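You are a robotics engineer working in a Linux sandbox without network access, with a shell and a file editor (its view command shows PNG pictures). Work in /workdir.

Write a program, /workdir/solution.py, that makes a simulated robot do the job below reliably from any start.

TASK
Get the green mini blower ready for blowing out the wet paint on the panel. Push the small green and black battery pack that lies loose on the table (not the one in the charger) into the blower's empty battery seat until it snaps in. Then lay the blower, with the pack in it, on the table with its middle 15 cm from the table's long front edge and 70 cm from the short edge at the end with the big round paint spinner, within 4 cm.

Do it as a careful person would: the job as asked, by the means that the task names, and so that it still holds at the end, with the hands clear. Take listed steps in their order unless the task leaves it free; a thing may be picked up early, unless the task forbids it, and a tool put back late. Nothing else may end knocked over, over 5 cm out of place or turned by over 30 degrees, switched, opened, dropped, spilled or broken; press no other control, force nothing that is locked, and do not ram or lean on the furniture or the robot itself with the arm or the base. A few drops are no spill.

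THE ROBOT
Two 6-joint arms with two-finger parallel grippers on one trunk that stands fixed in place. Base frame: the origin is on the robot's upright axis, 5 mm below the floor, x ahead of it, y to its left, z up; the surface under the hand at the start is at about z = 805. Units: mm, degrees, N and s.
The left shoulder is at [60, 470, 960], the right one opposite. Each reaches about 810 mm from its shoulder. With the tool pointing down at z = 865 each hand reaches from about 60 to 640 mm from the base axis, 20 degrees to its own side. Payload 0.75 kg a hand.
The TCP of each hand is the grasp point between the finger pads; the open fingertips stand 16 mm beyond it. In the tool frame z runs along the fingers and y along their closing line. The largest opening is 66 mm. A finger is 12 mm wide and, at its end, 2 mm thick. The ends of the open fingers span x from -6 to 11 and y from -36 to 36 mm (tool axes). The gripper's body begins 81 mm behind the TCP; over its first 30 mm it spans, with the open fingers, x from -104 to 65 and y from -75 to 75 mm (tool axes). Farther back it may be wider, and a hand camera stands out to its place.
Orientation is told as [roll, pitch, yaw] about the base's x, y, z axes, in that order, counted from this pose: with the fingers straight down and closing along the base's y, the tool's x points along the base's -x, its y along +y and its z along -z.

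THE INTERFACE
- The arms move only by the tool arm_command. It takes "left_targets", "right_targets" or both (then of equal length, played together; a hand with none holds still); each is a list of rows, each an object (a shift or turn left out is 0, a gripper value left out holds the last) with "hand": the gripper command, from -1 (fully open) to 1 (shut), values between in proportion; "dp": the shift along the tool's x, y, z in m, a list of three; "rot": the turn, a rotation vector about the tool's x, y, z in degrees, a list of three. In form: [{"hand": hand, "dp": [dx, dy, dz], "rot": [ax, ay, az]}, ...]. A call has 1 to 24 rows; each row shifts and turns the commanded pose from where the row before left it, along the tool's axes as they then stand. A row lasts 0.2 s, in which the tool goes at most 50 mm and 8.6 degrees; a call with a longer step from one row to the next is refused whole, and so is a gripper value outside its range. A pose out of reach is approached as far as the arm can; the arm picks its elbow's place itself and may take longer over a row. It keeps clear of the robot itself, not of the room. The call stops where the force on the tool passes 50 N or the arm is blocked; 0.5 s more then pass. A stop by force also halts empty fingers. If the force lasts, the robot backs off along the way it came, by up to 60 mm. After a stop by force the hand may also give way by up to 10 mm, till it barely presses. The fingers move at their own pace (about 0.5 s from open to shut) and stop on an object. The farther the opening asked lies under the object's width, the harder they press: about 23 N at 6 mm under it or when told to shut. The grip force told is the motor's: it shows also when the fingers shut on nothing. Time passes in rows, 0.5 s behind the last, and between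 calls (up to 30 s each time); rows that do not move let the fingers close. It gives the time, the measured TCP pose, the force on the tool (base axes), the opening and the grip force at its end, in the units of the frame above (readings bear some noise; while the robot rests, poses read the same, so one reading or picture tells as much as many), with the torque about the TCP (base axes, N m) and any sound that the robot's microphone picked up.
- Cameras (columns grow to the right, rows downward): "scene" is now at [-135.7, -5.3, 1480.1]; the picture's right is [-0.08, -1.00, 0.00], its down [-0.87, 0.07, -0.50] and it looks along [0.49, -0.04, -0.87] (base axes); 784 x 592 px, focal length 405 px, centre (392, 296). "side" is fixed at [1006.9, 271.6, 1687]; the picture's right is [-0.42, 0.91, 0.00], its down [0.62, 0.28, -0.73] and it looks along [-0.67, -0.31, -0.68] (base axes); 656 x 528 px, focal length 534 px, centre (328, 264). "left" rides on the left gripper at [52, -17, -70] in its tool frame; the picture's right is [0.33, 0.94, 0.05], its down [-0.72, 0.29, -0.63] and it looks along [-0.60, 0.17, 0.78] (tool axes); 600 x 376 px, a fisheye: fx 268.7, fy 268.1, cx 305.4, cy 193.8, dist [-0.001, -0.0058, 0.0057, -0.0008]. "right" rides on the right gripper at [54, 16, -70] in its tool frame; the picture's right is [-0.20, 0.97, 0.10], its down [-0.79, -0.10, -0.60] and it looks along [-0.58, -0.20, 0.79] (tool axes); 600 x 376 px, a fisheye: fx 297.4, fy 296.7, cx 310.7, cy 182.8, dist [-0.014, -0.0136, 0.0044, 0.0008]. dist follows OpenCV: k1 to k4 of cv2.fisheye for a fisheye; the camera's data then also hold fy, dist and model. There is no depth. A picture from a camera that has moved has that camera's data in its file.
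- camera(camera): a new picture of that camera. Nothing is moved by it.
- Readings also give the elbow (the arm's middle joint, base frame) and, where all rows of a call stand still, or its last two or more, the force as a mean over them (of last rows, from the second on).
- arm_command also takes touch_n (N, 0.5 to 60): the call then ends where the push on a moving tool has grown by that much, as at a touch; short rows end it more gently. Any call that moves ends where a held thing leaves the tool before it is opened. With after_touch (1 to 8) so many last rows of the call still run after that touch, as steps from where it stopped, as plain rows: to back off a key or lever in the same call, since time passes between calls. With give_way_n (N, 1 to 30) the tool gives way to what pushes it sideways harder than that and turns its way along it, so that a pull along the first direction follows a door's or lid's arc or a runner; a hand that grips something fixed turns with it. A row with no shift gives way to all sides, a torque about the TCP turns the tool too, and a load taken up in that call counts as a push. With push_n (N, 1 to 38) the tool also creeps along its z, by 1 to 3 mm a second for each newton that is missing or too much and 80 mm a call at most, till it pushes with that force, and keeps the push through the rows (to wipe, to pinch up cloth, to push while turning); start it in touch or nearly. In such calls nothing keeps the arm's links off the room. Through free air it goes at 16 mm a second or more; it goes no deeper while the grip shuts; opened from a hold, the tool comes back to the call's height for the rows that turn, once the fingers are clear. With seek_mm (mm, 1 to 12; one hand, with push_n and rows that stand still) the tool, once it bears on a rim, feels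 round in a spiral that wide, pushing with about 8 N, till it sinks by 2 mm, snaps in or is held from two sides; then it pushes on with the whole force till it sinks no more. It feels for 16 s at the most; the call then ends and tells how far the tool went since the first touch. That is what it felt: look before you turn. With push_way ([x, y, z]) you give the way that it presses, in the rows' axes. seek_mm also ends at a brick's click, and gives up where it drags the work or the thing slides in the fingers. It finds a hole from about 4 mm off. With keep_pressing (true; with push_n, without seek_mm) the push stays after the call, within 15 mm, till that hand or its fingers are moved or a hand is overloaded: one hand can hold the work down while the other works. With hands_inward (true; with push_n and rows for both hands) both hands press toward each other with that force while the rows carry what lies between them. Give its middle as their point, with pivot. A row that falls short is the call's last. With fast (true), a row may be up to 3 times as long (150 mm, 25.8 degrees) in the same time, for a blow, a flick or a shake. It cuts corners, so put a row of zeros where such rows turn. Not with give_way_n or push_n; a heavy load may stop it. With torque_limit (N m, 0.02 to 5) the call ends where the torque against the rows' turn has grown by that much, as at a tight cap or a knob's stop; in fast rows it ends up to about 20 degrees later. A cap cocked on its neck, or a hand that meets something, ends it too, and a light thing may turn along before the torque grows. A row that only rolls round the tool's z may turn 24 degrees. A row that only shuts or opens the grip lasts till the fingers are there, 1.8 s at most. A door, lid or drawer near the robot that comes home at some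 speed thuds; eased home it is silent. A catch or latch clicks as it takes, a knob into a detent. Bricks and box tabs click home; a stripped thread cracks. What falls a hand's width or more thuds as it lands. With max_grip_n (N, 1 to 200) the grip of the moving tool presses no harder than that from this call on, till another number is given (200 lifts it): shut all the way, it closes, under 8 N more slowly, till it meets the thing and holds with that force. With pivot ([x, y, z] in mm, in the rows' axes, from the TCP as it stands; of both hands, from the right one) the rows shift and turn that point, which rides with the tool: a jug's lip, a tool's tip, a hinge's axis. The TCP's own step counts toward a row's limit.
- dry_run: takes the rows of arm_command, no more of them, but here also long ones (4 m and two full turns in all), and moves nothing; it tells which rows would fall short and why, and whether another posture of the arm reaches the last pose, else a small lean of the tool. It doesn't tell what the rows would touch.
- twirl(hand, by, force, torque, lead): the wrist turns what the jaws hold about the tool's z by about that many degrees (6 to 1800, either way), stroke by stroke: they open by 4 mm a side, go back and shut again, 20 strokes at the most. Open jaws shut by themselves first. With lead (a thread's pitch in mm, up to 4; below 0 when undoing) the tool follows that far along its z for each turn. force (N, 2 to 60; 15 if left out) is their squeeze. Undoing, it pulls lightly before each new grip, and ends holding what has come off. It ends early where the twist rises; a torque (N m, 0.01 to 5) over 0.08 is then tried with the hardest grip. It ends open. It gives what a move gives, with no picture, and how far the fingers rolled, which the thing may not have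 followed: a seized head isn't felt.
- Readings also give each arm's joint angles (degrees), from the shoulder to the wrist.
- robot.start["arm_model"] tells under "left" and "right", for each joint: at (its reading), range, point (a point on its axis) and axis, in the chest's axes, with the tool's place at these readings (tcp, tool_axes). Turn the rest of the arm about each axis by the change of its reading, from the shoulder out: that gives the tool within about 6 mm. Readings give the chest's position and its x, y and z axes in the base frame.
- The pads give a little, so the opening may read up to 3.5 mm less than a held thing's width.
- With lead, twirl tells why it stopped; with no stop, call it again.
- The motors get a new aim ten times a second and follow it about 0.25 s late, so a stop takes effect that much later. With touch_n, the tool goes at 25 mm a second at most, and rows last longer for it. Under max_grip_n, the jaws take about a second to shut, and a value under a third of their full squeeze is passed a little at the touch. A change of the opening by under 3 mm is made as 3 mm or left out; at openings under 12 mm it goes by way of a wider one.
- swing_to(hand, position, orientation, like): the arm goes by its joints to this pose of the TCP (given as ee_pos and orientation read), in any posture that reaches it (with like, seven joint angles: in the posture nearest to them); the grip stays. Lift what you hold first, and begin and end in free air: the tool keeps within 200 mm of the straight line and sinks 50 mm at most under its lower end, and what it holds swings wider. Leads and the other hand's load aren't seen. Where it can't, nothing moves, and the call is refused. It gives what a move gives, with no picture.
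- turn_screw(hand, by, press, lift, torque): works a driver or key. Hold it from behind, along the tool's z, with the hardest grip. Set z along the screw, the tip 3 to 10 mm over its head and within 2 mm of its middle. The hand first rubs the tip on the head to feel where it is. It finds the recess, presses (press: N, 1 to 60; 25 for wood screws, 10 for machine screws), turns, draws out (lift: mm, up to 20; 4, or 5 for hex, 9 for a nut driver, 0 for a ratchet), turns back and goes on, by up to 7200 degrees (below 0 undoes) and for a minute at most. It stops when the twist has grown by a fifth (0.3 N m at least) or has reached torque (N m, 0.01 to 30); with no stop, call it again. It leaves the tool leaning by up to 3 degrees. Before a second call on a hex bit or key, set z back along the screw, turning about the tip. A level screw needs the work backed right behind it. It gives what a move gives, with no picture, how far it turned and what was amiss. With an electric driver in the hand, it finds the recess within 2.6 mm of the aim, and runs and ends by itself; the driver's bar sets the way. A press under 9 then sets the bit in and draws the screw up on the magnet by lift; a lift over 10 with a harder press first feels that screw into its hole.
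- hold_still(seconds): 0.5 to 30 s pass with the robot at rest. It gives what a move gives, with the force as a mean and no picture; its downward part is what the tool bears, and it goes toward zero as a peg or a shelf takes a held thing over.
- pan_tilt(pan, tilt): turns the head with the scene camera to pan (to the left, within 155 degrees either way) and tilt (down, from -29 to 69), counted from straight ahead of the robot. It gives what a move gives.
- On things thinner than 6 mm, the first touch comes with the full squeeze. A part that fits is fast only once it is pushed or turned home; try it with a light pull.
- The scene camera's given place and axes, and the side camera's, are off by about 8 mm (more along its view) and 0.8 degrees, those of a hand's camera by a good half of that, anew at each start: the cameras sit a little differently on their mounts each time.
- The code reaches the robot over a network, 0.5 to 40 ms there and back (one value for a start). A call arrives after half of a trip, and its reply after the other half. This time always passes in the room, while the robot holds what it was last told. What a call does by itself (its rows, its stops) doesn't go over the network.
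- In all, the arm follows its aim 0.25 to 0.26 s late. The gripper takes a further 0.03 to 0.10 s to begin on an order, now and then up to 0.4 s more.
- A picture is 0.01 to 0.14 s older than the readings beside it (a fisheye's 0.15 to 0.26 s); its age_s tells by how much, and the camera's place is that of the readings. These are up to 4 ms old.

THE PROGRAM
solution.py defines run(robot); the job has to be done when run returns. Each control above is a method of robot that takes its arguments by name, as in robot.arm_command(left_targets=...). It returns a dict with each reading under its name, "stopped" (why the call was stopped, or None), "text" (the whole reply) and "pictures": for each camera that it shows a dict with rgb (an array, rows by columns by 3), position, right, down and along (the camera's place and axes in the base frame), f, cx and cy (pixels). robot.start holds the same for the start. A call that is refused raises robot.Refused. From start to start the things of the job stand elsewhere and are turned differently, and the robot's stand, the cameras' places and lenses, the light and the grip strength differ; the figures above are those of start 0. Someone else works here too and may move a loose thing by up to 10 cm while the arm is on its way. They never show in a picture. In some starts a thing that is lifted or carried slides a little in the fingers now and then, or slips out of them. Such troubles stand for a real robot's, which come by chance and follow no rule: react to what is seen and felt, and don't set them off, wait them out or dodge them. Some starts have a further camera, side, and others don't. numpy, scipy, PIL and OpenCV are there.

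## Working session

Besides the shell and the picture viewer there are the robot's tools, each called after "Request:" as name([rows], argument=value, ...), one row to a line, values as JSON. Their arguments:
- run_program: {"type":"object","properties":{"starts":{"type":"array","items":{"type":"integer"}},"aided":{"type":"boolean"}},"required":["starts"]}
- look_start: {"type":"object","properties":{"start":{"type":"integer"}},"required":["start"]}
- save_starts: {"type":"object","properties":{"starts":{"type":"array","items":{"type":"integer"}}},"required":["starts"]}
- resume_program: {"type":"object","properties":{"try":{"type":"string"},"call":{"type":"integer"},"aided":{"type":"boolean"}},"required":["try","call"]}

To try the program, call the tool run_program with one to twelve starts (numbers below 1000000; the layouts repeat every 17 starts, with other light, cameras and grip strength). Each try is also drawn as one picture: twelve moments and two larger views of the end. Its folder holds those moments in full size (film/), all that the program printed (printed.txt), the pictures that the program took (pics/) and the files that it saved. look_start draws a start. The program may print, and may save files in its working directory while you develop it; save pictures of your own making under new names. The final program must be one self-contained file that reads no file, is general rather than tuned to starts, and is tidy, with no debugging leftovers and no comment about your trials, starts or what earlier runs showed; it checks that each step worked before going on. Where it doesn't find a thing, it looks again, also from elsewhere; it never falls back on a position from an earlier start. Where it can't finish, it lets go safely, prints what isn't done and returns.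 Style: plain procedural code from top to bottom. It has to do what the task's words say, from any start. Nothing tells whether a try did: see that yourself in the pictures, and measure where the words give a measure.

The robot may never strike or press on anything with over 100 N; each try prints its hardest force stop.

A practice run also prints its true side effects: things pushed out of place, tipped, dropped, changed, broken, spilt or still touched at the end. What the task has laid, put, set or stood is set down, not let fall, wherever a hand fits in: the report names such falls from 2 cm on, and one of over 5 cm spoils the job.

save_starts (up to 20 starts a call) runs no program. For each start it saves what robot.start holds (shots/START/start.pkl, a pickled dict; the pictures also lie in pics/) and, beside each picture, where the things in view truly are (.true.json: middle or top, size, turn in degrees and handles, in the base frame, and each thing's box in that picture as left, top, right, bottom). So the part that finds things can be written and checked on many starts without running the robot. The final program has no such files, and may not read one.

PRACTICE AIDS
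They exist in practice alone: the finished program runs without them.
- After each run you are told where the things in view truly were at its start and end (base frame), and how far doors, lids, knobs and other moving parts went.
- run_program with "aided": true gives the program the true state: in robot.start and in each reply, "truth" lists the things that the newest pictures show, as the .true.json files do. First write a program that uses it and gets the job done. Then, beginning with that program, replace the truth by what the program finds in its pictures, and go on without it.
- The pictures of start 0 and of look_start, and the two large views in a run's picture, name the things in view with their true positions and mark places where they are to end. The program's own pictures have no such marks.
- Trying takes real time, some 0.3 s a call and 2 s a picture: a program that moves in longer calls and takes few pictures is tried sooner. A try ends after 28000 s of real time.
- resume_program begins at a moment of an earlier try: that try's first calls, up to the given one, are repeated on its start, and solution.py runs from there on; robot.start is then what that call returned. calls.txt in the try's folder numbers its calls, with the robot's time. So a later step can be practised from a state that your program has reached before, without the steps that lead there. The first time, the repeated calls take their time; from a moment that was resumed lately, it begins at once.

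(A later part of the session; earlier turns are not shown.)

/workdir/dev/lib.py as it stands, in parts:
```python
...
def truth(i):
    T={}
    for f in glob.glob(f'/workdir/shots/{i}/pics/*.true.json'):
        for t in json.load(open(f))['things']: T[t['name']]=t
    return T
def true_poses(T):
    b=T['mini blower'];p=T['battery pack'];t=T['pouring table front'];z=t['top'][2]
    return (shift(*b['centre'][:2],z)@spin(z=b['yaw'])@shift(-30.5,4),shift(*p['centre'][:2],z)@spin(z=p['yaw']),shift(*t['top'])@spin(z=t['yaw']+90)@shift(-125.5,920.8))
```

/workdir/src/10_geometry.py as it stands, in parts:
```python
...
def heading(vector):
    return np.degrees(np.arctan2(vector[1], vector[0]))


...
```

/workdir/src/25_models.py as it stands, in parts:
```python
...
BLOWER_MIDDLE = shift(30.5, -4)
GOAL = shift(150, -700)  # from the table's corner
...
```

```bash
cd /workdir && cat src/50_look.py src/60_steps.py
```

```text
# ---------------------------------------------------------------- finding the blower and the pack

def look(job, hand):
    view = prepare(call(job, "camera", camera=hand)["pictures"][hand])
    view["pose"] = tool_pose(job, hand) @ job[hand]["mount"]
    hide(view, fingers(finger_gap(job, hand)), tool_pose(job, hand))
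    return view


def find_camera(job, hand):
    """Find where the hand's camera truly sits on the tool, from how it sees the fingers."""
    for twist in (30, -60, 30):
        view = prepare(call(job, "camera", camera=hand)["pictures"][hand])
        tool = read_pose(job["reply"], hand)
        eye = apply(inv(tool), view["pose"][:3, 3])
        fits = [fit(view, fingers(finger_gap(job, hand)), tool @ frame(offset), (8, 8, 8, 0.25, 0.25, 0.25),
                    (30, 24, 16, 10, 6, 4, 2.5, 2), eye) for offset in box((0, -7, 7), (0, -7, 7), [0])]
        pose, share = best_of(fits)
        if share > 0.75:
            job[hand]["mount"] = inv(pose) @ view["pose"]
            return
        follow(job, hand, [shift(420, SHOULDERS[hand][1] * 0.55, job["height"] + 240) @ spin(z=twist) @ spin(y=180)], 30)
    raise Setback(f"the {hand} camera does not show the fingers clearly")


def best_of(fits):
    return max(fits, key=lambda found: found[1], default=(None, 0.0))


def in_work_area(job, place):
    """Whether a place is on the front part of the table; the charger and the paints stand behind that."""
    depth, along, _ = apply(inv(job["table"]), place)
    return -20 < depth < 360 and -1550 < along < -350


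def search(job, view, name, doubt):
    """Look for the thing at the green patches of the view, lying and turned in every way."""
    least = 1200 if name == "blower" else 60
    spots = [place for place, area in green_spots(view, job["height"] + 35) if area > least and in_work_area(job, place)]
    tries = [slide(view, SHAPES[name], shift(x, y, job["height"]) @ spin(z=angle) @ rest, 35)
             for (x, y, _), rest, angle in product(spots[:3], RESTS[name], np.arange(0, 360, 14.4))]
    fits = []
    for pose, match in sorted(tries, key=lambda found: -found[1])[:6]:
        pose, share = fit(view, SHAPES[name], slide(view, SHAPES[name], pose, 10)[0], doubt)
        fits.append((pose, np.sqrt(share * slide(view, SHAPES[name], pose, 6)[1])))
    return best_of(fits)


def search_with_head(job, name):
    """Find the thing roughly, with the arms out of the way; tells whether it was seen."""
    for hand in HANDS:
        park(job, hand)
    for pan, tilt in [(-5, 52), (-40, 50), (30, 50)]:
        view = head_view(job, pan, tilt)
        if name == "pack":
            hide(view, BLOWER, slide(view, BLOWER, job["blower"], 30)[0])
        pose, score = search(job, view, name, (10, 10, 0.1, 0.1, 0.1, 8))
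        if score > (0.5 if name == "blower" else 0.3):
            job[name] = pose
            return True
    return False


def level(job, hand, view, pose):
    """Blame the tilt seen in a thing that rests on the table on the hand's readings; gives its pose anew."""
    up = max(np.vstack([pose[:3, :3].T, -pose[:3, :3].T]), key=lambda axis: axis[2])
    skew = turn(np.degrees(np.cross(up, [0, 0, 1]))) @ job[hand]["skew"]
    if norm(turn_of(skew)) > 10:
        job[hand]["skew"] = np.eye(3)
        raise Setback("a thing does not rest level")
    before, job[hand]["skew"] = tool_pose(job, hand), skew
    change = tool_pose(job, hand) @ inv(before)
    view["pose"] = change @ view["pose"]
    return change @ pose


def neighbour(job, name):
    """The parts of the other thing, where it is known to be."""
    if name == "pack":
        return placed(BLOWER, job["blower"])
    return placed(PACK, job["blower"] @ job["in seat"]) if job["in seat"] is not None else []


def track(job, hand, view, name):
    """Find a thing again that should be about where it was last seen."""
    shape, beside = SHAPES[name], neighbour(job, name)
    pose, share = fit(view, shape, job[name], (5, 5, 5, 1.2, 1.2, 3), beside=beside)
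    if share < 0.8:
        starts = [slide(view, shape, shift(z=rise) @ job[name], 25)[0] for rise in (0, -8, 8)]
        pose, share = best_of([(pose, share)] + [fit(view, shape, start, (8, 8, 8, 2, 2, 6), beside=beside) for start in starts])
    if share < 0.5:
        raise Setback(f"the {name} is no longer where it was")
    job[name] = level(job, hand, view, pose)


def go_and_look(job, place, side, hands=HANDS):
    """Bring a hand's camera over the place, best on the side with that heading; gives the hand."""
    choices = [(strain(hand, [pose]) + abs(wrap(angle + 180 - side)) / 60, hand, pose)
               for hand, angle, lean in product(hands, range(0, 360, 15), (0, 15, -15, 30, 40))
               for pose in [grip_at((*place[:2], job["height"] + 40), angle, lean) @ shift(20, 0, -90)]]
    cost, hand, pose = min(choices, key=lambda choice: choice[0])
    if cost == np.inf:
        raise Setback("a thing lies out of reach")
    travel(job, hand, pose)
    return hand


def inspect_blower(job, hands=HANDS):
    """Look at the blower from near by, and at whether a pack stands in its seat."""
    hand = go_and_look(job, apply(job["blower"], (0, -15, 0)), heading(-job["blower"][:3, 1]), hands)
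    view = look(job, hand)
    pose, score = search(job, view, "blower", (10, 10, 12, 3, 3, 8))
    if score < 0.55:
        raise Setback("the blower is no longer where it was")
    job["blower"] = level(job, hand, view, pose)
    track(job, hand, view, "blower")
    job["height"] = job["blower"][2, 3]
    check_seat(job, view)
    return hand


def check_seat(job, view):
    """Note how the pack stands in the seat, in the blower's axes, if it does."""
    pose, share = best_of([fit(view, PACK, job["blower"] @ SEAT @ shift(z=rise), (0.7, 1.5, 5, 2, 1, 1), (6, 4, 2.5, 2),
                               beside=neighbour(job, "pack")) for rise in (0, 6, 12, 18)])
    job["in seat"] = inv(job["blower"]) @ pose if share > 0.45 else None


def inspect_pack(job):
    """Find the loose pack from near by; if the head does not see it, look all round the blower."""
    if search_with_head(job, "pack"):
        away = heading(job["pack"][:3, 3] - job["blower"][:3, 3])
        stations = [(job["pack"][:3, 3], away + angle) for angle in (0, 70, -70)]
    else:
        stations = [(job["blower"][:3, 3] + turn([0, 0, angle]) @ [50, 0, 0], angle) for angle in (0, -90, 90, 180)]
    for place, side in stations:
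        hand = go_and_look(job, place, side)
        view = look(job, hand)
        pose, score = search(job, view, "blower", (10, 10, 8, 2, 2, 8))
        if score > 0.6:
            job["blower"] = level(job, hand, view, pose)
        hide(view, BLOWER, job["blower"])
        pose, score = search(job, view, "pack", (10, 10, 6, 2, 2, 8))
        if score > 0.55:
            job["pack"] = level(job, hand, view, pose)
            if job["pack"][2, 2] < 0.9 or find_plus_sign(job, view):
                return
    raise Setback("the loose pack is not to be seen")


def find_plus_sign(job, view):
    """Turn the standing pack's pose so that x points to the white plus sign; tells whether that was clear."""
    marks = []
    for end in (1, -1):
        points = apply(job["pack"], grid(end * np.arange(11, 17.6, 0.5), np.arange(-4.5, 4.6, 0.5), 41.8))
        pixels = project(view, apply(inv(view["pose"]), points))
        colour = sample(view["rgb"], pixels)
        paleness = colour[..., 2] / (colour[..., 1] + 0.02)
        marks.append((np.percentile(paleness, 92) - np.percentile(paleness, 30)) * (sample(view["free"], pixels).mean() > 0.8))
    if marks[1] > marks[0]:
        job["pack"] = job["pack"] @ spin(z=180)
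    return max(marks) > 2 * min(marks) + 0.05


# ---------------------------------------------------------------- the steps of the job

def off_by(job, hand, pose):
    """How far the fingertips are from where that pose has them."""
    return norm(apply(tool_pose(job, hand), (0, 0, 16)) - apply(pose, (0, 0, 16)))


def home_in(job, hand, name, pose, tolerance):
    """Bring the tool to a pose that is given in the thing's axes, looking at the thing after every move."""
    for _ in range(5):
        move(job, hand, job[name] @ pose, 10)
        track(job, hand, look(job, hand), name)
        if off_by(job, hand, job[name] @ pose) < tolerance:
            return
    if off_by(job, hand, job[name] @ pose) > 2 * tolerance:
        raise Setback(f"the {hand} hand does not come to rest at the {name}")


def take(job, plan):
    """Grip the thing; gives its pose in the tool's axes."""
    name, hand, grip = plan["name"], plan["hand"], plan["grip"]
    travel(job, hand, job[name] @ grip["pose"] @ shift(z=-85))
    track(job, hand, look(job, hand), name)
    home_in(job, hand, name, grip["pose"] @ shift(z=-34), 4)
    set_fingers(job, hand, grip["opening"])
    home_in(job, hand, name, grip["pose"] @ shift(z=-13), 2)
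    home_in(job, hand, name, grip["pose"], 2.2)
    set_fingers(job, hand, 0)
    if abs(finger_gap(job, hand) - grip["width"]) > 5:
        raise Setback(f"the fingers missed the {name}")
    job["held"] = dict(name=name, hand=hand, pose=inv(tool_pose(job, hand)) @ job[name], opening=grip["opening"],
                       low=tool_pose(job, hand)[2, 3])


def check_hold(job):
    """See how the held thing sits in the fingers now; gives the view."""
    held = job["held"]
    view, tool = look(job, held["hand"]), tool_pose(job, held["hand"])
    tips = apply(inv(held["pose"]), (3.9, 0, 10))
    beside = neighbour(job, "pack") if held["name"] == "pack" else []
    for drop in (0, 5, 10, 15):
        pose, share = fit(view, SHAPES[held["name"]], shift(z=-drop) @ tool @ held["pose"], (3, 3, 4, 4, 4, 2), pivot=tips, beside=beside)
        if share > 0.6:
            held["pose"] = inv(tool) @ pose
            return view
    raise Setback(f"the {held['name']} has shifted in the fingers")


def carry(job, plan):
    """Take the thing, lift it a little and bring it over the end of its route."""
    take(job, plan)
    hand, route = plan["hand"], plan["route"]
    if norm(job[plan["name"]][:3, 3] - route[0][:3, 3]) > 25:
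        raise Setback(f"the {plan['name']} has been moved")
    route = frame(job[plan["name"]][:3, 3] - route[0][:3, 3]) @ route
    for stage in [route[1:2], *np.array_split(route[2:-1], (len(route) + 1) // 4)]:
        tools = [tool_pose(job, hand), *(stage @ inv(job["held"]["pose"]))]
        follow(job, hand, [pose for a, b in zip(tools, tools[1:]) for pose in line(a, b, 9)], 11)
        check_hold(job)
    return route[-1]


def let_go(job):
    hand, opening = job["held"]["hand"], job["held"]["opening"]
    ease(job, hand)
    job["held"] = None
    set_fingers(job, hand, opening)
    move(job, hand, tool_pose(job, hand) @ shift(z=-35), 8)


def relocate(job, plan):
    """Carry a thing to the planned place and set it down there."""
    if plan is None:
        raise Setback("no safe way is found to move the blower or the pack")
    goal = carry(job, plan)
    sink(job, plan["hand"], shift(z=-16) @ goal @ inv(job["held"]["pose"]), 4)
    let_go(job)
    set_fingers(job, plan["hand"], 66)


def put_pack_in(job, plan):
    """Bring the pack over the seat and lower it in, as far as the fingers allow."""
    hand = plan["hand"]
    carry(job, plan)
    move(job, hand, job["blower"] @ SEAT @ shift(0, -32, SEAT_DEPTH + 10) @ inv(job["held"]["pose"]), 8)
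    check_hold(job)
    for out, above, tolerance in [(8, 10, 5), (0.3, 3.5, 1.2)]:
        for _ in range(6):
            over = SEAT @ shift(0, -out, SEAT_DEPTH + above)
            move(job, hand, job["blower"] @ over @ inv(job["held"]["pose"]), 6)
            view = check_hold(job)
            hide(view, PACK, tool_pose(job, hand) @ job["held"]["pose"])
            track(job, hand, view, "blower")
            miss = (inv(job["blower"] @ over) @ tool_pose(job, hand) @ job["held"]["pose"])[:3, 3]
            if norm(miss[:2]) < tolerance:
                break
    tips = apply(inv(job["held"]["pose"]), (3.9, 0, 16.15))[2]
    rest = max(SEAT_DEPTH + 1 - tips, 0)
    for toward, above in [(0, SEAT_DEPTH - 3), (1, rest)]:
        if sink(job, hand, job["blower"] @ SEAT @ shift(0, toward, above) @ inv(job["held"]["pose"]), 9):
            break
    if (inv(job["blower"] @ SEAT) @ tool_pose(job, hand) @ job["held"]["pose"])[2, 3] > SEAT_DEPTH - 4:
        ease(job, hand)
        raise Setback("the pack caught on the seat's rim")
    job["in seat"] = inv(job["blower"]) @ tool_pose(job, hand) @ job["held"]["pose"]
    let_go(job)


def press_pack_home(job, hand):
    """Push on the pack's top with the shut fingertips until it snaps in."""
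    angle = heading(-(inv(job["blower"]) @ tool_pose(job, hand))[:3, 0])
    on_top = SEAT @ grip_at((0, 0, 41.8), angle)
    rise = (inv(SEAT) @ job["in seat"])[2, 3]
    home_in(job, hand, "blower", shift(z=rise + 10) @ on_top, 1.8)
    set_fingers(job, hand, 14)
    job["snapped"] = job["snapped"]
    sink(job, hand, job["blower"] @ on_top @ shift(z=2), 18)
    for _ in range(8):
        if job["snapped"] or job["reply"][hand + "_ft_force"][2] > 36:
            break
        bear_down(job, hand, 4)
    ease(job, hand)
    move(job, hand, tool_pose(job, hand) @ shift(z=-25), 8)
    set_fingers(job, hand, 66)
    view = look(job, hand)
    track(job, hand, view, "blower")
    check_seat(job, view)


def recover(job):
    """After a setback: set down what is held, open the hands and lift them clear."""
    held, job["held"] = job["held"], None
    if held and finger_gap(job, held["hand"]) > 8:
        sink(job, held["hand"], shift(z=-70) @ tool_pose(job, held["hand"]), 4)
        job["held"] = held
        let_go(job)
    for hand in HANDS:
        if tool_pose(job, hand)[2, 3] < job["height"] + 110:
            move(job, hand, tool_pose(job, hand) @ shift(z=-50), 8)
        set_fingers(job, hand, 66)


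def miss_at_goal(job):
    job["table"] = table_corner(job["head views"], job["height"])
    return norm((job["blower"] @ BLOWER_MIDDLE - job["table"] @ GOAL)[:2, 3])


def next_step(job):
    """Look how things stand and do what is due; tells whether the job is done."""
    for hand in HANDS:
        if "mount" not in job[hand]:
            find_camera(job, hand)
    if "table" not in job:
        for hand in HANDS:
            park(job, hand)
        find_table(job)
    if not search_with_head(job, "blower"):
        raise Setback("the blower is not to be seen")
    if job["snapped"]:
        if miss_at_goal(job) < 20:
            return True
        relocate(job, plan_laying(job))
        return False
    hand = inspect_blower(job)
    if job["in seat"] is not None:
        press_pack_home(job, hand)
        return False
    inspect_pack(job)
    plan = plan_seating(job, job["blower"])
    if plan:
        inspect_blower(job, [plan["hand"]])
        put_pack_in(job, plan)
        press_pack_home(job, plan["hand"])
    else:
        relocate(job, plan_rearranging(job))
    return False


def run(robot):
    job = {"robot": robot, "reply": robot.start, "height": 805.0, "snapped": False, "in seat": None, "held": None,
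           "setbacks": []}
    for hand in HANDS:
        job[hand] = dict(lag=np.array(USUAL_LAG), way=np.full(6, 0.5), skew=np.eye(3),
                         aim=joints_for(hand, read_pose(robot.start, hand)))
    upset = False
    for _ in range(12):
        try:
            if upset:
                recover(job)
            upset = False
            if next_step(job):
                print("The pack is snapped in and the blower lies on its place.")
                return
        except (Setback, robot.Refused) as trouble:
            print("Setback:", trouble)
            job["setbacks"].append(str(trouble))
            upset = True
    print("Not done.")
```

```bash
cd /workdir && cat dev/spy.py dev/dbg.py dev/lib.py dev/t4.py dev/t5.py; ls runs | tail -30; ls runs/011_start5
```

```text
import pickle
np.set_printoptions(suppress=True,linewidth=200,precision=1)
class Spy:
    def __init__(s,r): s.r=r;s.start=r.start;s.Refused=r.Refused;s.log=[('start',{},r.start)]
    def __getattr__(s,n):
        def f(**k):
            r=getattr(s.r,n)(**k);s.log.append((n,k,r));return r
        return f
IM=[]
def bgr(v): return np.ascontiguousarray((255*(v['rgb'][...,::-1].clip(0,1.5)/1.5)**.7).astype(np.uint8))
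def show(v,items,txt=''):
    im=bgr(v)
    for (shape,pose),col in zip(items,[(255,255,0),(0,0,255),(255,0,255)]):
        T=inv(v['pose'])@pose
        for p in project(v,apply(T,outline(shape,inv(T)[:3,3],1/v['f'])[0])): cv2.circle(im,tuple((p.clip(-999,9999)*16).astype(int)),10,col,-1,cv2.LINE_AA,4)
    cv2.putText(im,f'{len(IM)} '+txt,(3,15),0,.5,(0,255,255));IM.append(cv2.resize(im,(600,376)))
def dump(robot):
    pickle.dump(robot.log,open('log.pkl','wb'))
    for k in range(0,len(IM),9):
        a=IM[k:k+9];a+=[a[0]*0]*(-len(a)%3)
        cv2.imwrite(f'sheet{k//9}.jpg',np.vstack([np.hstack(a[i:i+3]) for i in range(0,len(a),3)]))
def fmt(T): return f'{T[:3,3]} {turn_of(T)}'

# ---- debugging wrappers
import sys,functools,time
LOG=open('trace.txt','w');J={}
def say(*a): print(len(J['robot'].log)-1,*a,file=LOG,flush=True)
def tr(n):
    for l in J['robot'].log[::-1]:
        if l[0]=='camera': return [(t['centre'],t['yaw'],t['tilt']) for t in l[2].get('truth',[]) if t['name']=={'blower':'mini blower','pack':'battery pack'}[n]] or ''
def hook(name,before=None,after=None):
    f=globals()[name]
    def g(*a,**k):
        if before: before(*a,**k)
        try: r=f(*a,**k)
        except Setback as e:
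            if not getattr(e,'seen',0):
                e.seen=1;say('!! SETBACK',name,e)
                if name in('track','check_hold'): show(J['view'],[(J['fit'][0],J['fit'][1])],'FAIL %s %.2f'%(name,J['fit'][2]))
            raise
        if after: after(r,*a,**k)
        return r
    globals()[name]=g
def _fit(r,view,shape,*a,**k): J['view']=view;J['fit']=(shape,*r);J.setdefault('shares',[]).append(round(r[1],2))
def sh(): return ' '.join('%.2f'%s for s in J.pop('shares',[]))
hook('fit',after=_fit)
hook('next_step',lambda job:(J.update(job=job),say('== step; snapped',job['snapped'])))
hook('find_camera',after=lambda r,job,h:say('camera',h,max(J.pop('shares'))))
hook('table_corner',after=lambda r,*a:say('table',fmt(r),'goal',(r@GOAL)[:3,3]))
def _search(r,job,view,name,doubt):
    say('search',name,'hand' if 'dist' in view else 'head','%.2f'%r[1],fmt(r[0]) if r[0] is not None else None,tr(name),'|',sh())
    if 'dist' in view or r[1]<.5: show(view,[(SHAPES[name],r[0])] if r[0] is not None else [],'search %s %.2f'%(name,r[1]))
hook('search',after=_search)
def _track(r,job,h,view,name):
    s=sh();say(' track',h,name,s,fmt(job[name]),'skew',turn_of(job[h]['skew'])[:2],tr(name))
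    if max(map(float,s.split()))<.75 or job['held']: show(view,[(SHAPES[name],job[name])]+([(PACK,tool_pose(job,h)@job['held']['pose'])] if job['held'] else []),'track '+s)
    if job['held']: say('   pack-seat',fmt(inv(job['blower']@SEAT)@tool_pose(job,h)@job['held']['pose']))
hook('track',after=_track)
hook('home_in',after=lambda r,job,h,name,pose,tol:say('  homed',fmt(inv(job[name]@pose)@tool_pose(job,h))))
def _take(job,p):
    T=p['route'][0]@p['grip']['pose'];J['grip']=p['grip']['pose']
    say('TAKE',p['name'],p['hand'],'width',p['grip']['width'],'lean %.0f'%np.degrees(np.arcsin(T[2,0])),'cost %.1f'%p['cost'],fmt(p['route'][0]),'->',fmt(p['route'][-1]))
hook('take',_take,lambda r,job,p:(say('  gap',finger_gap(job,p['hand']),job['reply'][p['hand']+'_grip_force']),show(J['view'],[(SHAPES[p['name']],job[p['name']])],'take')))
def _hold(r,job):
    H=job['held'];s=sh();D=inv(H['pose']);tips=(3.9,0,16.15)
    say(' hold',s,'slid',apply(D,tips)-apply(J['grip'],tips),turn_of(D@inv(J['grip'])),tr(H['name']))
    if max(map(float,s.split()))<.75: show(r,[(SHAPES[H['name']],tool_pose(job,H['hand'])@H['pose'])],'hold '+s)
hook('check_hold',after=_hold)
def _seat(r,job,view):
    s=sh();say('seat',s,fmt(inv(SEAT)@job['in seat']) if job['in seat'] is not None else None)
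    if job['in seat'] is not None or job['snapped']: show(view,[(BLOWER,job['blower']),(PACK,job['blower']@(SEAT if job['in seat'] is None else job['in seat']))],'seat '+s)
hook('check_seat',after=_seat)
hook('find_plus_sign',after=lambda r,job,view:say('plus',r,fmt(job['pack'])))
def _st(job,h):
    r=job['reply'];T=tool_pose(job,h)
    return f"tips-seat {apply(inv(job['blower']@SEAT)@T,(3.9,0,16.15))} z {T[2,3]:.1f} F {r[h+'_ft_force']}"
hook('sink',after=lambda r,job,h,pose,f:say(' sink',r,_st(job,h),'short %.1f'%(tool_pose(job,h)-pose)[2,3]))
hook('bear_down',after=lambda r,job,h,f:say(' bear',_st(job,h)))
hook('call',after=lambda r,*a,**k:r.get('heard') and say('   HEARD',r['heard']))
for n in('put_pack_in','press_pack_home','recover','let_go'): hook(n,lambda *a,n=n,**k:say(n))
hook('miss_at_goal',after=lambda r,job:say('miss',r))
_run=run
def run(robot):
    robot=J['robot']=Spy(robot)
    try: _run(robot)
    finally:
        try:
            robot.pan_tilt(pan=5,tilt=50);r=robot.camera(camera='scene');say('END',tr('blower'),tr('pack'),'cpu %.0f'%time.process_time())
        finally: dump(robot)
import glob,pickle,json,time,sys
for f in sorted(glob.glob('/workdir/src/*.py')): exec(compile(open(f).read(),f,'exec'))
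np.set_printoptions(suppress=True,linewidth=200,precision=2)
def rtool(r,h): return frame(r[h+'_ee_pos'],Rotation.from_euler('xyz',r[h+'_orientation'],degrees=True).as_matrix()@np.diag([-1.,1,-1]))
def bgr(v): return np.ascontiguousarray((255*(v['rgb'][...,::-1].clip(0,1.5)/1.5)**.7).astype(np.uint8))
def draw(v,items,sc=2,half=None,txt=''):
    U=[]
    for shape,pose in items:
        T=inv(v['pose'])@pose;U.append(project(v,apply(T,outline(shape,inv(T)[:3,3],1/v['f'])[0])))
    im=bgr(v);im[v['free']<1]=im[v['free']<1]//2+np.uint8([60,0,60])
    if half is None: c=np.array(im.shape[1::-1])//2;hx,hy=c
    else: c=((U[0].min(0)+U[0].max(0))/2).astype(int);hx,hy=(half,half) if np.isscalar(half) else half
    M=np.array([[sc,0,-(c[0]-hx)*sc],[0,sc,-(c[1]-hy)*sc]],float)
    im=cv2.warpAffine(im,M,(int(2*hx*sc),int(2*hy*sc)),flags=cv2.INTER_CUBIC)
    for uv,col in zip(U,[(255,255,0),(0,0,255),(255,0,255)]):
        for p in uv: cv2.circle(im,tuple(((M@[*p,1])*16).astype(int)),16,col,-1,cv2.LINE_AA,4)
    cv2.putText(im,txt,(3,15),0,.5,(0,255,255))
    return im
def sheet(ims,n,out='m1.png'):
    ims=list(ims)
    while len(ims)%n: ims.append(ims[0]*0)
    cv2.imwrite(out,np.vstack([np.hstack(ims[i:i+n]) for i in range(0,len(ims),n)]))
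def truth(i):
    T={}
    for f in glob.glob(f'/workdir/shots/{i}/pics/*.true.json'):
        for t in json.load(open(f))['things']: T[t['name']]=t
    return T
def true_poses(T):
    b=T['mini blower'];p=T['battery pack'];t=T['pouring table front'];z=t['top'][2]
    return (shift(*b['centre'][:2],z)@spin(z=b['yaw'])@shift(-30.5,4),shift(*p['centre'][:2],z)@spin(z=p['yaw']),shift(*t['top'])@spin(z=t['yaw']+90)@shift(-125.5,920.8))
exec(open('dev/lib.py').read())
def sim(B,P,F,verbose=True):
    job=dict(blower=B,pack=P,table=F,height=F[2,3]);out=[];t0=time.time();tm=0
    def desc(p):
        T=p['route'][0]@p['grip']['pose'];g=inv(F)@p['route'][-1]
        return f"{p['name'][0]}{p['hand'][0]} lean{np.degrees(np.arcsin(T[2,0])):.0f} w{p['grip']['width']} d{norm(p['route'][0][:3,3]-p['route'][-1][:3,3]):.0f} ->({g[0,3]:.0f},{g[1,3]:.0f},{heading(g[:3,0]):.0f}) c{p['cost']:.1f}"
    for k in range(6):
        t=time.time();p=plan_seating(job,job['blower'])
        if p: out.append('SEAT '+desc(p));break
        p=plan_rearranging(job);tm=max(tm,time.time()-t)
        if not p: out.append('STUCK');return out,tm
        out.append(desc(p));job[p['name']]=p['route'][-1]
    else: out.append('LOOP');return out,tm
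    for k in range(4):
        t=time.time();p=plan_laying(job);tm=max(tm,time.time()-t)
        if not p: out.append('STUCK2');return out,tm
        out.append(desc(p));job['blower']=p['route'][-1]
        if norm((job['blower']@BLOWER_MIDDLE-F@GOAL)[:2,3])<5: break
    else: out.append('LOOP2')
    return out,tm
if __name__=='__main__':
  for i in range(17):
    o,t=sim(*true_poses(truth(i)));print(i,'%.1f'%t,' | '.join(o))
exec(open('dev/lib.py').read())
def dense(gap):
    P=[]
    for z in np.arange(16.15,-24,-1):
        t=(16.15-z)/40.15
        P.append(box(np.linspace(-1.1-13.7*t,8.9+8.3*t,9),np.linspace(3.6*t,1.6+16.8*t,3),[z]))
    P.append(box(np.linspace(-17,18,6),np.linspace(3,34,6),np.arange(-66,-24,4)))
    P=np.vstack(P)+[0,gap/2,0];return np.vstack([P,P*[1,-1,1]])
sw=BLOWER[10:11]
for nm,tips,a,w,rest in [('seat',(-7.8,-43,15),90,(49,63),BLOWER[:3]+BLOWER[8:20]),('noz',(52,19.9,29),0,(18,34),BLOWER[:9]+BLOWER[10:20])]:
    print(nm,' '.join('%4.1f/%4.1f/%3.0f'%(min(clearance(rest,apply(g,dense(x))) for x in w),clearance(sw,apply(g,dense(w[1]))),apply(g,BODY_POINTS)[:,2].min()) for lean in range(-40,41,10) for g in [shift(z=5*np.sin(np.radians(abs(lean))))@grip_at(tips,a,lean)]))
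    print(nm,' '.join('%4.1f/%4.1f/%3.0f'%(min(clearance(rest,apply(g,dense(x))) for x in w),clearance(sw,apply(g,dense(w[1]))),apply(g,BODY_POINTS)[:,2].min()) for lean in range(-40,41,10) for g in [shift(z=5*np.sin(np.radians(abs(lean))))@grip_at(tips,a+180,-lean)]))
002_start0
003_start0
004_start0
005_start1
005_start10
005_start11
005_start13
005_start2
005_start4
005_start8
005_start9
006_start16
006_start3
006_start5
006_start6
007_start0
008_start17
008_start4
008_start7
009_start17
009_start7
010_start4
011_start0
011_start5
calls.txt
film
film.png
log.pkl
pics
printed.txt
sheet0.jpg
sheet1.jpg
sheet2.jpg
solution.py
trace.txt
```

```bash
cd /workdir && cut -c1-190 runs/011_start5/trace.txt | sed 's/  */ /g' | head -220
```

```text
0 == step; snapped False
1 camera left 1.0
2 camera right 0.89
16 table [172.7 899.8 805. ] [0. 0. 3.9] goal [370. 211.7 805. ]
19 search blower head 0.86 [381.8 -6.8 805. ] [ -0. -0. -133.9] [([357.0, -25.0, 834.0], -134.0, 0)] | 0.96 0.96 0.97 0.97 0.29 0.23
22 search blower hand 0.90 [381.4 -8.9 793.4] [ 1.4 -3.2 -133.4] [([357.0, -25.0, 834.0], -134.0, 0)] | 0.94 0.94 0.15 0.14 0.11 0.11
22 track right blower 0.94 [376.5 -4.3 795.1] [ -0. -0. -133.5] skew [1.9 2. ] [([357.0, -25.0, 834.0], -134.0, 0)]
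22 seat 0.03 0.09 0.04 0.08 None
26 search pack head 0.90 [ 409. -183.8 795.1] [ 0. 0. 119.7] | 1.00 1.00 1.00 1.00 1.00 0.68
29 search blower hand 0.89 [381.3 -2.3 804.5] [ 0.6 0.8 -133. ] [([357.0, -25.0, 834.0], -134.0, 0)] | 0.95 0.95 0.22 0.20 0.20 0.19
29 search pack hand 0.98 [ 402.7 -178.8 804.3] [ 0.4 1.1 123.2] [([400.0, -180.0, 824.0], -58.0, 0)] | 1.00 1.00 1.00 1.00 1.00 1.00
29 plus True [ 404.4 -177.3 804.2] [ -0. 0. -56.8]
29 TAKE blower right width 35 lean -10 cost 4.8 [380.9 -4. 802.4] [ 0. 0. -133.] -> [341.4 -30.9 795.1] [ 0. 0. -26.1]
32 track right blower 0.97 [380.9 -3. 800.2] [ 0. 0. -133.8] skew [1.5 2.2] [([357.0, -25.0, 834.0], -134.0, 0)]
34 !! SETBACK track the blower is no longer where it was
34 recover
36 == step; snapped False
41 search blower head 0.85 [382.4 -71.9 795.2] [ -0. -0. -132.2] [([350.0, -90.0, 834.0], -132.0, 0)] | 0.04 0.05 0.04 0.03 0.97 0.98 0.97 0.24 0.44 0.19
44 search blower hand 0.88 [374.8 -67.5 799.1] [ 1.1 0.1 -131.8] [([350.0, -90.0, 834.0], -132.0, 0)] | 0.95 0.95 0.22 0.46 0.13 0.13
44 track right blower 0.95 [373. -68.5 799.1] [ 0. 0. -131.8] skew [1.1 2.9] [([350.0, -90.0, 834.0], -132.0, 0)]
44 seat 0.08 0.08 0.45 0.45 None
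49 search pack head 0.87 [ 405.9 -182.9 799.1] [ 0. 0. 120.] | 0.90 0.91 0.91 0.86 0.88 0.60
52 search blower hand 0.86 [372.9 -68.4 803.2] [ -0.9 0.2 -131.3] [([350.0, -90.0, 834.0], -132.0, 0)] | 0.94 0.94 0.25 0.22 0.20 0.27
52 search pack hand 0.98 [ 402.7 -178.1 804.4] [ 0.1 0.5 123.2] [([400.0, -180.0, 824.0], -58.0, 0)] | 1.00 1.00 1.00 1.00 1.00 1.00
52 plus True [ 403.4 -177.4 804.4] [ -0. 0. -56.8]
52 TAKE blower right width 35 lean 0 cost 4.1 [374.7 -68. 803.1] [ -0. 0. -131.3] -> [341.4 -30.9 799.1] [ 0. 0. 63.9]
55 track right blower 0.97 [374.6 -67.8 801. ] [ 0. 0. -132.] skew [1.3 2.5] [([350.0, -90.0, 834.0], -132.0, 0)]
57 track right blower 0.93 [374.5 -67.6 801.1] [ -0. 0. -131.7] skew [1.3 2.4] [([350.0, -90.0, 834.0], -132.0, 0)]
59 track right blower 0.93 [374.5 -67.4 801. ] [ -0. -0. -131.8] skew [1.5 2.3] [([350.0, -90.0, 834.0], -132.0, 0)]
59 homed [-0.9 -0.8 1.4] [ 0.4 -0.1 0.4]
62 track right blower 0.95 [374.8 -67.6 801.5] [ 0. 0. -131.4] skew [1.2 2.5] [([350.0, -90.0, 834.0], -132.0, 0)]
64 track right blower 0.91 [374.6 -68. 800.3] [ 0. -0. -131.5] skew [1.2 2.8] [([350.0, -90.0, 834.0], -132.0, 0)]
66 track right blower 0.88 [375.9 -68.9 801.2] [ -0. -0. -131.7] skew [1.3 2.6] [([352.0, -91.0, 834.0], -132.0, 0)]
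68 track right blower 0.87 [375.4 -69.4 801.6] [ -0. 0. -131.8] skew [1.3 2.4] [([351.0, -92.0, 834.0], -133.0, 0)]
70 track right blower 0.88 [375.5 -69.5 801.2] [ -0. 0. -132.] skew [1.3 2.2] [([351.0, -92.0, 834.0], -133.0, 0)]
70 homed [-0. 0.2 0.7] [ 0.2 0.1 -0.1]
72 track right blower 0.75 0.74 0.74 0.74 [375.5 -69.4 801.7] [ 0. -0. -131.8] skew [1.3 2.3] [([351.0, -92.0, 834.0], -133.0, 0)]
72 homed [ 0.2 -0. -0.8] [-0.2 0. 0.1]
73 gap 35.0 32.0
75 hold 0.79 slid [0.1 0.1 1. ] [ 0.2 -0. -0.2] [([351.0, -92.0, 839.0], -132.0, 1)]
77 hold 0.76 slid [0.1 0. 1. ] [ 0.2 0.1 -0.2] [([336.0, -58.0, 846.0], -179.0, 1)]
79 hold 0.79 slid [0.1 0.1 1. ] [ 0. 0.1 -0.2] [([338.0, -27.0, 845.0], 134.0, 1)]
81 hold 0.78 slid [-0. 0.1 0.9] [-0. -0.1 -0.3] [([348.0, -14.0, 841.0], 99.0, 1)]
83 hold 0.79 slid [-0. 0.1 1. ] [ 0.1 -0.1 -0.3] [([361.0, -11.0, 843.0], 63.0, 0)]
89 sink True tips-seat [ 1.2 -6.6 44.8] z 870.7 F [8.9, 13.9, 12.2] short 19.6
89 let_go
93 == step; snapped False
98 search blower head 0.85 [351.2 -36.4 799.1] [-0. 0. 65.6] [([363.0, -9.0, 834.0], 65.0, 0)] | 0.92 0.92 0.92 0.92 0.31 0.26
102 search blower hand 0.87 [344.1 -38.4 801.1] [-0.8 0.2 64.1] [([363.0, -9.0, 834.0], 65.0, 0)] | 0.94 0.94 0.22 0.21 0.13 0.92
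102 track left blower 0.94 [343.6 -36.5 800.9] [-0. 0. 64.1] skew [0.8 0.2] [([363.0, -9.0, 834.0], 65.0, 0)]
102 seat 0.02 0.12 0.17 0.12 None
107 search pack head 0.91 [ 404.2 -182.2 800.9] [ 0. 0. 125.3] | 1.00 1.00 1.00 1.00 1.00 0.70
110 search blower hand 0.92 [346.6 -33.5 803.6] [-0.3 0.2 66.5] [([363.0, -9.0, 834.0], 65.0, 0)] | 0.95 0.95 0.95 0.49 0.14 0.23
110 search pack hand 0.97 [ 402.9 -177. 804.4] [ 0.3 0.4 123.1] [([400.0, -180.0, 824.0], -58.0, 0)] | 1.00 1.00 1.00 1.00 1.00 1.00
110 plus True [ 403.8 -176.6 804.4] [ -0. 0. -56.9]
113 search blower hand 0.89 [349.3 -29.2 804. ] [-0.5 -0.9 66.2] [([363.0, -9.0, 834.0], 65.0, 0)] | 0.95 0.96 0.19 0.12 0.17 0.19
113 track right blower 0.95 [347. -29.4 804. ] [-0. -0. 66.2] skew [1.7 2.9] [([363.0, -9.0, 834.0], 65.0, 0)]
113 seat 1.00 1.00 0.07 0.43 [-0. 2. -2.2] [-0.6 -0. -0.2]
113 put_pack_in
113 TAKE pack right width 40 lean 0 cost 2.8 [ 403.8 -176.6 804.4] [ -0. 0. -56.9] -> [419.8 -72.9 804.3] [-0. 0. 66.5]
116 track right pack 0.75 0.77 0.76 0.77 [ 402. -178.3 802.9] [ -0. 0. -56.5] skew [1.7 1.6] [([400.0, -180.0, 824.0], -58.0, 0)]
118 track right pack 0.85 [ 401. -178.7 802.6] [ 0. 0. -56.2] skew [1.4 1.4] [([400.0, -180.0, 824.0], -58.0, 0)]
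118 homed [-1.2 2.3 0.6] [ 0.4 -0.1 0. ]
121 track right pack 0.94 [ 400.8 -179. 803.2] [ 0. 0. -55.9] skew [1. 1.5] [([400.0, -180.0, 824.0], -58.0, 0)]
123 track right pack 0.94 [ 400.5 -179.1 803.2] [ 0. -0. -56.] skew [1. 1.5] [([400.0, -180.0, 824.0], -58.0, 0)]
123 homed [0.1 0.3 0.9] [-0.1 0.4 -0.3]
125 track right pack 0.97 [ 400.3 -178.9 803.2] [ 0. -0. -55.9] skew [0.8 1.7] [([400.0, -180.0, 824.0], -58.0, 0)]
125 homed [-0.1 0. 0.2] [-0.1 0.3 -0.1]
126 gap 39.9 31.8
128 hold 0.88 slid [ 0.2 -0.3 -1.6] [-0.4 -0.7 0.1] [([398.0, -182.0, 836.0], -59.0, 1)]
130 hold 1.00 slid [ 0.1 -0.2 -1.8] [-0.3 -0.6 -0.1] [([409.0, -140.0, 840.0], -10.0, 0)]
132 hold 0.95 slid [ 0.2 -0.4 -1.3] [-0.2 -0.3 0.1] [([412.0, -109.0, 840.0], 28.0, 1)]
134 hold 0.83 slid [ 0.2 -0.6 -1. ] [-0.2 -0.5 0.1] [([415.0, -77.0, 840.0], 66.0, 1)]
136 hold 0.95 slid [ 0.3 -0.4 -1.3] [-0.2 0.2 0.4] [([411.0, -71.0, 862.0], 65.0, 1)]
138 hold 0.83 slid [ 0.4 -0.3 -1.2] [ 0.1 -0.4 0.2] [([390.0, -60.0, 867.0], 66.0, 1)]
138 track right blower 0.83 [348.3 -34.1 799.5] [ 0. 0. 66.2] skew [1. 0.7] [([363.0, -9.0, 834.0], 65.0, 0)]
138 pack-seat [ 3.1 -6. 37.6] [-1.2 0. -0. ]
140 hold 0.91 slid [ 0.4 -0.6 -0.7] [ 0.3 -0.5 0. ] [([385.0, -60.0, 860.0], 66.0, 2)]
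140 track right blower 0.77 0.76 0.76 0.77 [348.6 -33.8 799.3] [-0. 0. 66.4] skew [1.2 0.5] [([363.0, -9.0, 834.0], 65.0, 0)]
140 pack-seat [ 1.6 -1.1 29.8] [-0.6 -0.3 0.1]
142 hold 0.94 slid [-0. -0.2 -1.6] [ 0. -1.5 -0.4] [([382.0, -62.0, 858.0], 66.0, 3)]
142 track right blower 0.79 0.79 0.79 0.79 [348.2 -33.8 799.7] [-0. 0. 66.4] skew [1.3 0.6] [([363.0, -9.0, 834.0], 65.0, 0)]
142 pack-seat [-1.5 0. 28.9] [0.3 1.2 0.5]
144 hold 0.91 slid [ 0.1 -0.4 -1.1] [ 0.2 -1.5 -0.5] [([384.0, -61.0, 858.0], 65.0, 2)]
144 track right blower 0.75 0.74 0.75 0.75 [348.2 -33.8 799.3] [ 0. -0. 66.3] skew [1.1 0.5] [([363.0, -9.0, 834.0], 65.0, 0)]
144 pack-seat [ 0.7 -1.1 28.2] [-0.2 -0.1 -0.4]
147 sink False tips-seat [ 0.6 -0.8 41.7] z 865.1 F [4.4, 5.5, 5.3] short 2.6
154 sink False tips-seat [ 1.5 -0.2 30. ] z 853.4 F [-6.6, -9.3, 4.7] short 3.8
154 let_go
157 press_pack_home
159 track right blower 0.90 [348.1 -31.2 801.3] [-0. -0. 67.] skew [2.3 2.3] [([364.0, -8.0, 834.0], 66.0, 0)]
161 track right blower 0.87 [348.1 -31.2 801.8] [ 0. -0. 67.] skew [2.1 2.5] [([364.0, -8.0, 834.0], 66.0, 0)]
161 homed [ 0.2 0.8 -0.3] [-0. -0.2 -0.1]
173 sink False tips-seat [ 3.7 -0.2 49.9] z 875.8 F [8.9, 13.5, 19.1] short 10.1
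174 bear tips-seat [ 3.7 -0.1 49.7] z 875.6 F [10.1, 13.8, 21.4]
175 bear tips-seat [ 3.5 -0.2 49.6] z 875.5 F [10.1, 14.5, 22.9]
176 bear tips-seat [ 3.4 -0.2 49.6] z 875.5 F [-2.1, -0.6, 19.0]
177 bear tips-seat [ 3.2 -0.5 49.6] z 875.5 F [-3.6, -4.3, 21.0]
178 bear tips-seat [ 3.2 -0.5 49.5] z 875.4 F [6.9, 10.5, 28.1]
179 bear tips-seat [ 3.2 -0.6 49.3] z 875.2 F [2.0, 3.6, 28.1]
180 HEARD snap
180 bear tips-seat [ 1.4 -0.5 42. ] z 867.9 F [4.2, 7.6, 28.1]
184 track right blower 0.90 [349.2 -31.5 801.7] [ 0. -0. 66.9] skew [2.1 2.5] [([365.0, -8.0, 834.0], 66.0, 0)]
184 seat 0.97 0.98 0.96 0.17 [-0.3 -0.2 2.4] [ 0.6 0. -0.9]
184 == step; snapped True
189 search blower head 0.80 [350.8 -35.6 804. ] [-0. -0. 66.8] [([365.0, -8.0, 834.0], 66.0, 0)] | 0.88 0.86 0.84 0.88 0.28 0.30
189 table [175.5 903. 804. ] [0. 0. 3.9] goal [372.8 214.9 804. ]
189 miss 224.12850821114856
189 TAKE blower left width 35 lean -10 cost 2.9 [350.8 -35.6 804. ] [-0. -0. 66.8] -> [355.7 189.2 804. ] [ 0. 0. 63.9]
193 track left blower 0.90 [346. -36.2 801.8] [-0. 0. 64.6] skew [ 1.6 -0.1] [([365.0, -8.0, 834.0], 66.0, 0)]
195 track left blower 0.87 [347.4 -36.7 802. ] [ 0. -0. 64.8] skew [ 1.2 -0.2] [([365.0, -8.0, 834.0], 66.0, 0)]
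197 track left blower 0.88 [347.6 -36.7 802. ] [-0. 0. 64.8] skew [ 1.3 -0.2] [([365.0, -8.0, 834.0], 66.0, 0)]
199 track left blower 0.86 [347.5 -36.5 802.3] [ 0. 0. 64.7] skew [ 1.2 -0.4] [([365.0, -8.0, 834.0], 66.0, 0)]
201 track left blower 0.88 [347.4 -36.4 802. ] [-0. -0. 64.7] skew [ 1.3 -0.3] [([365.0, -8.0, 834.0], 66.0, 0)]
201 homed [ 2. -0.8 1.3] [ 0.2 0.7 -0.5]
204 track left blower 0.85 [348. -36.3 802.4] [ 0. 0. 64.8] skew [ 1.2 -0.4] [([365.0, -8.0, 834.0], 66.0, 0)]
206 track left blower 0.84 [347.6 -36.2 802.5] [ 0. 0. 64.8] skew [ 1.2 -0.4] [([365.0, -8.0, 834.0], 66.0, 0)]
206 homed [-0.5 0.2 0.1] [-0.1 -0.2 0.1]
208 track left blower 0.78 0.78 0.77 0.78 [347.9 -36.1 802.6] [-0. -0. 64.9] skew [ 1.3 -0.2] [([365.0, -8.0, 834.0], 66.0, 0)]
208 homed [-0.9 0.6 -1.2] [-0. -0.2 0. ]
209 gap 35.0 32.1
211 hold 0.74 slid [-0.4 -0.4 1.1] [-0.1 0.2 0.1] [([362.0, -8.0, 840.0], 68.0, 1)]
213 hold 0.74 slid [-0.4 -0.4 1.2] [ 0.1 -0.1 0.1] [([364.0, 68.0, 841.0], 67.0, 0)]
215 hold 0.76 slid [-0.4 -0.4 1.2] [ 0.1 -0.1 0.1] [([367.0, 140.0, 846.0], 65.0, 0)]
217 hold 0.76 slid [-0.4 -0.4 1.2] [ 0.1 -0.1 0.1] [([370.0, 215.0, 847.0], 65.0, 1)]
225 sink True tips-seat [211.6 132.3 47.6] z 874.8 F [1.7, -0.8, 8.7] short 17.3
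225 let_go
229 == step; snapped True
233 search blower head 0.76 [358.2 187.4 804. ] [-0. -0. 63.3] [([374.0, 214.0, 834.0], 63.0, 0)] | 0.78 0.79 0.59 0.33 0.79 0.28
233 table [175.5 903. 804. ] [0. 0. 3.9] goal [372.8 214.9 804. ]
233 miss 3.41539303015548
235 END [([374.0, 214.0, 834.0], 63.0, 0)] cpu 31
```

View /workdir/start0/pics/000_scene.png

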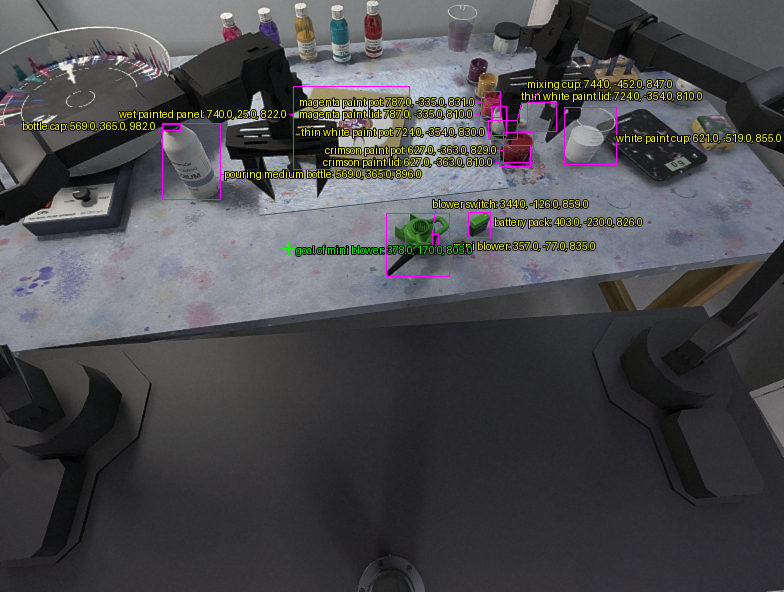

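```bash
cd /workdir && python3 dev/t4.py; python3 - <<'E'
exec(open('/workdir/dev/lib.py').read())
for i in range(17):
    B,P,F=true_poses(truth(i))
    m=B@BLOWER_MIDDLE
    print(i,'B',m[:2,3].round(),'%.0f'%heading(B[:3,0]),'P',P[:2,3].round(),'%.0f'%heading(P[:3,0]),'goal',(F@GOAL)[:3,3].round(),'tableyaw %.0f'%heading(F[:3,0]),'Bt',(inv(F)@m)[:2,3].round(),'Pt',(inv(F)@P)[:2,3].round())
E
```

```text
0 0.8 br lean-0 w35 d41 ->(105,-1005,30) c2.0 | SEAT pr lean-0 w40 d21 ->(140,-1081,30) c0.9 | br lean30 w49 d309 ->(119,-696,-0) c6.2
1 1.0 br lean-30 w49 d126 ->(105,-940,-30) c7.2 | SEAT pr lean-0 w40 d124 ->(57,-1008,-30) c2.2 | br lean-10 w49 d65 ->(80,-880,-30) c6.8 | br lean-20 w49 d50 ->(80,-830,-30) c6.6 | bl lean20 w35 d156 ->(126,-681,-30) c2.4
2 1.1 bl lean-0 w35 d15 ->(105,-810,-30) c3.9 | SEAT pr lean-0 w40 d250 ->(57,-878,-30) c2.9 | bl lean-0 w35 d123 ->(122,-688,-15) c0.9
3 1.1 pr lean-0 w40 d56 ->(100,-1135,-60) c0.7 | bl lean-0 w35 d63 ->(145,-810,180) c1.2 | bl lean-20 w35 d136 ->(105,-940,30) c8.2 | SEAT pr lean-0 w40 d126 ->(140,-1016,30) c3.9 | bl lean-20 w35 d222 ->(126,-719,45) c3.7
4 1.2 br lean-0 w35 d115 ->(105,-1005,30) c2.9 | SEAT pr lean-0 w40 d34 ->(140,-1081,30) c1.5 | br lean30 w35 d287 ->(126,-719,45) c4.2
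5 0.6 bl lean-0 w49 d63 ->(105,-875,-30) c5.0 | SEAT pr lean-0 w40 d182 ->(57,-943,-30) c2.7 | bl lean-0 w35 d187 ->(122,-688,-15) c1.4
6 0.7 br lean10 w35 d114 ->(105,-1005,30) c3.4 | SEAT pr lean-0 w40 d29 ->(140,-1081,30) c1.6 | br lean30 w35 d294 ->(122,-712,30) c5.4
7 1.0 br lean-0 w35 d70 ->(105,-940,30) c3.2 | SEAT pr lean-0 w40 d95 ->(140,-1016,30) c2.0 | br lean30 w49 d244 ->(120,-696,-0) c5.0
8 0.9 bl lean10 w35 d71 ->(105,-875,30) c3.5 | SEAT pr lean-0 w40 d155 ->(140,-951,30) c2.1 | bl lean-10 w35 d164 ->(122,-712,30) c2.4
9 0.9 br lean-0 w35 d22 ->(145,-940,30) c3.3 | SEAT pr lean-0 w40 d82 ->(180,-1016,30) c1.9 | bl lean-30 w35 d212 ->(138,-728,75) c6.0
10 0.8 pr lean-0 w40 d183 ->(100,-1265,-30) c2.1 | STUCK
11 0.8 bl lean-20 w35 d70 ->(105,-940,0) c6.4 | SEAT pr lean-0 w40 d79 ->(97,-1023,0) c2.9 | bl lean-0 w35 d244 ->(120,-696,0) c2.3
12 1.8 br lean-0 w35 d67 ->(145,-1005,-30) c2.0 | SEAT pr lean-0 w40 d50 ->(97,-1073,-30) c0.7 | br lean10 w35 d141 ->(80,-880,-30) c6.2 | bl lean10 w35 d204 ->(126,-681,-30) c1.6
13 0.7 br lean-0 w35 d48 ->(105,-1005,0) c1.8 | SEAT pr lean-0 w40 d40 ->(97,-1088,0) c0.6 | br lean40 w49 d309 ->(119,-696,0) c6.9
14 0.8 bl lean-10 w35 d74 ->(105,-810,-30) c4.1 | SEAT pr lean-0 w40 d253 ->(57,-878,-30) c2.3 | bl lean10 w35 d130 ->(126,-681,-30) c1.3
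15 0.6 bl lean-20 w35 d65 ->(105,-875,30) c5.2 | SEAT pr lean-0 w40 d151 ->(140,-951,30) c1.7 | bl lean-10 w35 d164 ->(122,-712,30) c2.6
16 0.8 bl lean-0 w35 d105 ->(105,-940,-30) c4.6 | SEAT pr lean-0 w40 d131 ->(57,-1008,-30) c2.5 | bl lean10 w35 d260 ->(126,-681,-30) c2.1
0 B [357. -77.] 133 P [ 403. -230.] -60 goal [378. 170. 805.] tableyaw 4 Bt [ 112. -945.] Pt [  147. -1101.]
1 B [534.  27.] -43 P [ 506. -223.] -82 goal [541. 166. 806.] tableyaw -5 Bt [ 155. -839.] Pt [  149. -1090.]
2 B [282.  44.] -134 P [ 338. -256.] -107 goal [346. 159. 807.] tableyaw 1 Bt [  84. -814.] Pt [  135. -1115.]
3 B [396.  56.] -172 P [ 466. -174.] -68 goal [426. 229. 792.] tableyaw 6 Bt [ 102. -869.] Pt [  147. -1105.]
4 B [347. -42.] 99 P [ 364. -295.] -128 goal [370. 120. 807.] tableyaw 0 Bt [ 126. -862.] Pt [  144. -1115.]
5 B [357. -25.] -134 P [ 400. -180.] -58 goal [369. 216. 803.] tableyaw 4 Bt [ 121. -940.] Pt [  153. -1097.]
6 B [401. -40.] 132 P [ 419. -263.] -64 goal [387. 142. 800.] tableyaw 4 Bt [ 151. -883.] Pt [  154. -1106.]
7 B [382. -12.] 83 P [ 391. -282.] -140 goal [414. 128. 806.] tableyaw -3 Bt [ 125. -842.] Pt [  148. -1111.]
8 B [438.  31.] 22 P [ 369. -253.] -99 goal [404. 152. 794.] tableyaw -2 Bt [ 188. -820.] Pt [  129. -1106.]
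9 B [418. -25.] 96 P [ 411. -224.] -113 goal [404. 168. 804.] tableyaw 1 Bt [ 161. -893.] Pt [  151. -1092.]
10 B [583. -15.] 27 P [ 533. -180.] -40 goal [586. 204. 799.] tableyaw -7 Bt [ 174. -918.] Pt [  144. -1088.]
11 B [447.  43.] 96 P [ 397. -125.] -84 goal [447. 261. 804.] tableyaw -6 Bt [ 172. -917.] Pt [  140. -1089.]
12 B [384. -75.] -80 P [ 400. -211.] -74 goal [396. 198. 810.] tableyaw 3 Bt [ 124. -972.] Pt [  133. -1108.]
13 B [371. -60.] 108 P [ 370. -213.] -42 goal [390. 183. 809.] tableyaw -1 Bt [ 135. -944.] Pt [  137. -1097.]
14 B [438.  14.] -70 P [ 426. -283.] -57 goal [400. 130. 791.] tableyaw 4 Bt [ 180. -818.] Pt [  147. -1114.]
15 B [433.  -1.] 85 P [ 427. -247.] -49 goal [394. 153. 804.] tableyaw 4 Bt [ 178. -856.] Pt [  155. -1101.]
16 B [410.  83.] -103 P [ 415. -141.] -108 goal [399. 264. 802.] tableyaw 3 Bt [ 152. -881.] Pt [  145. -1105.]
```

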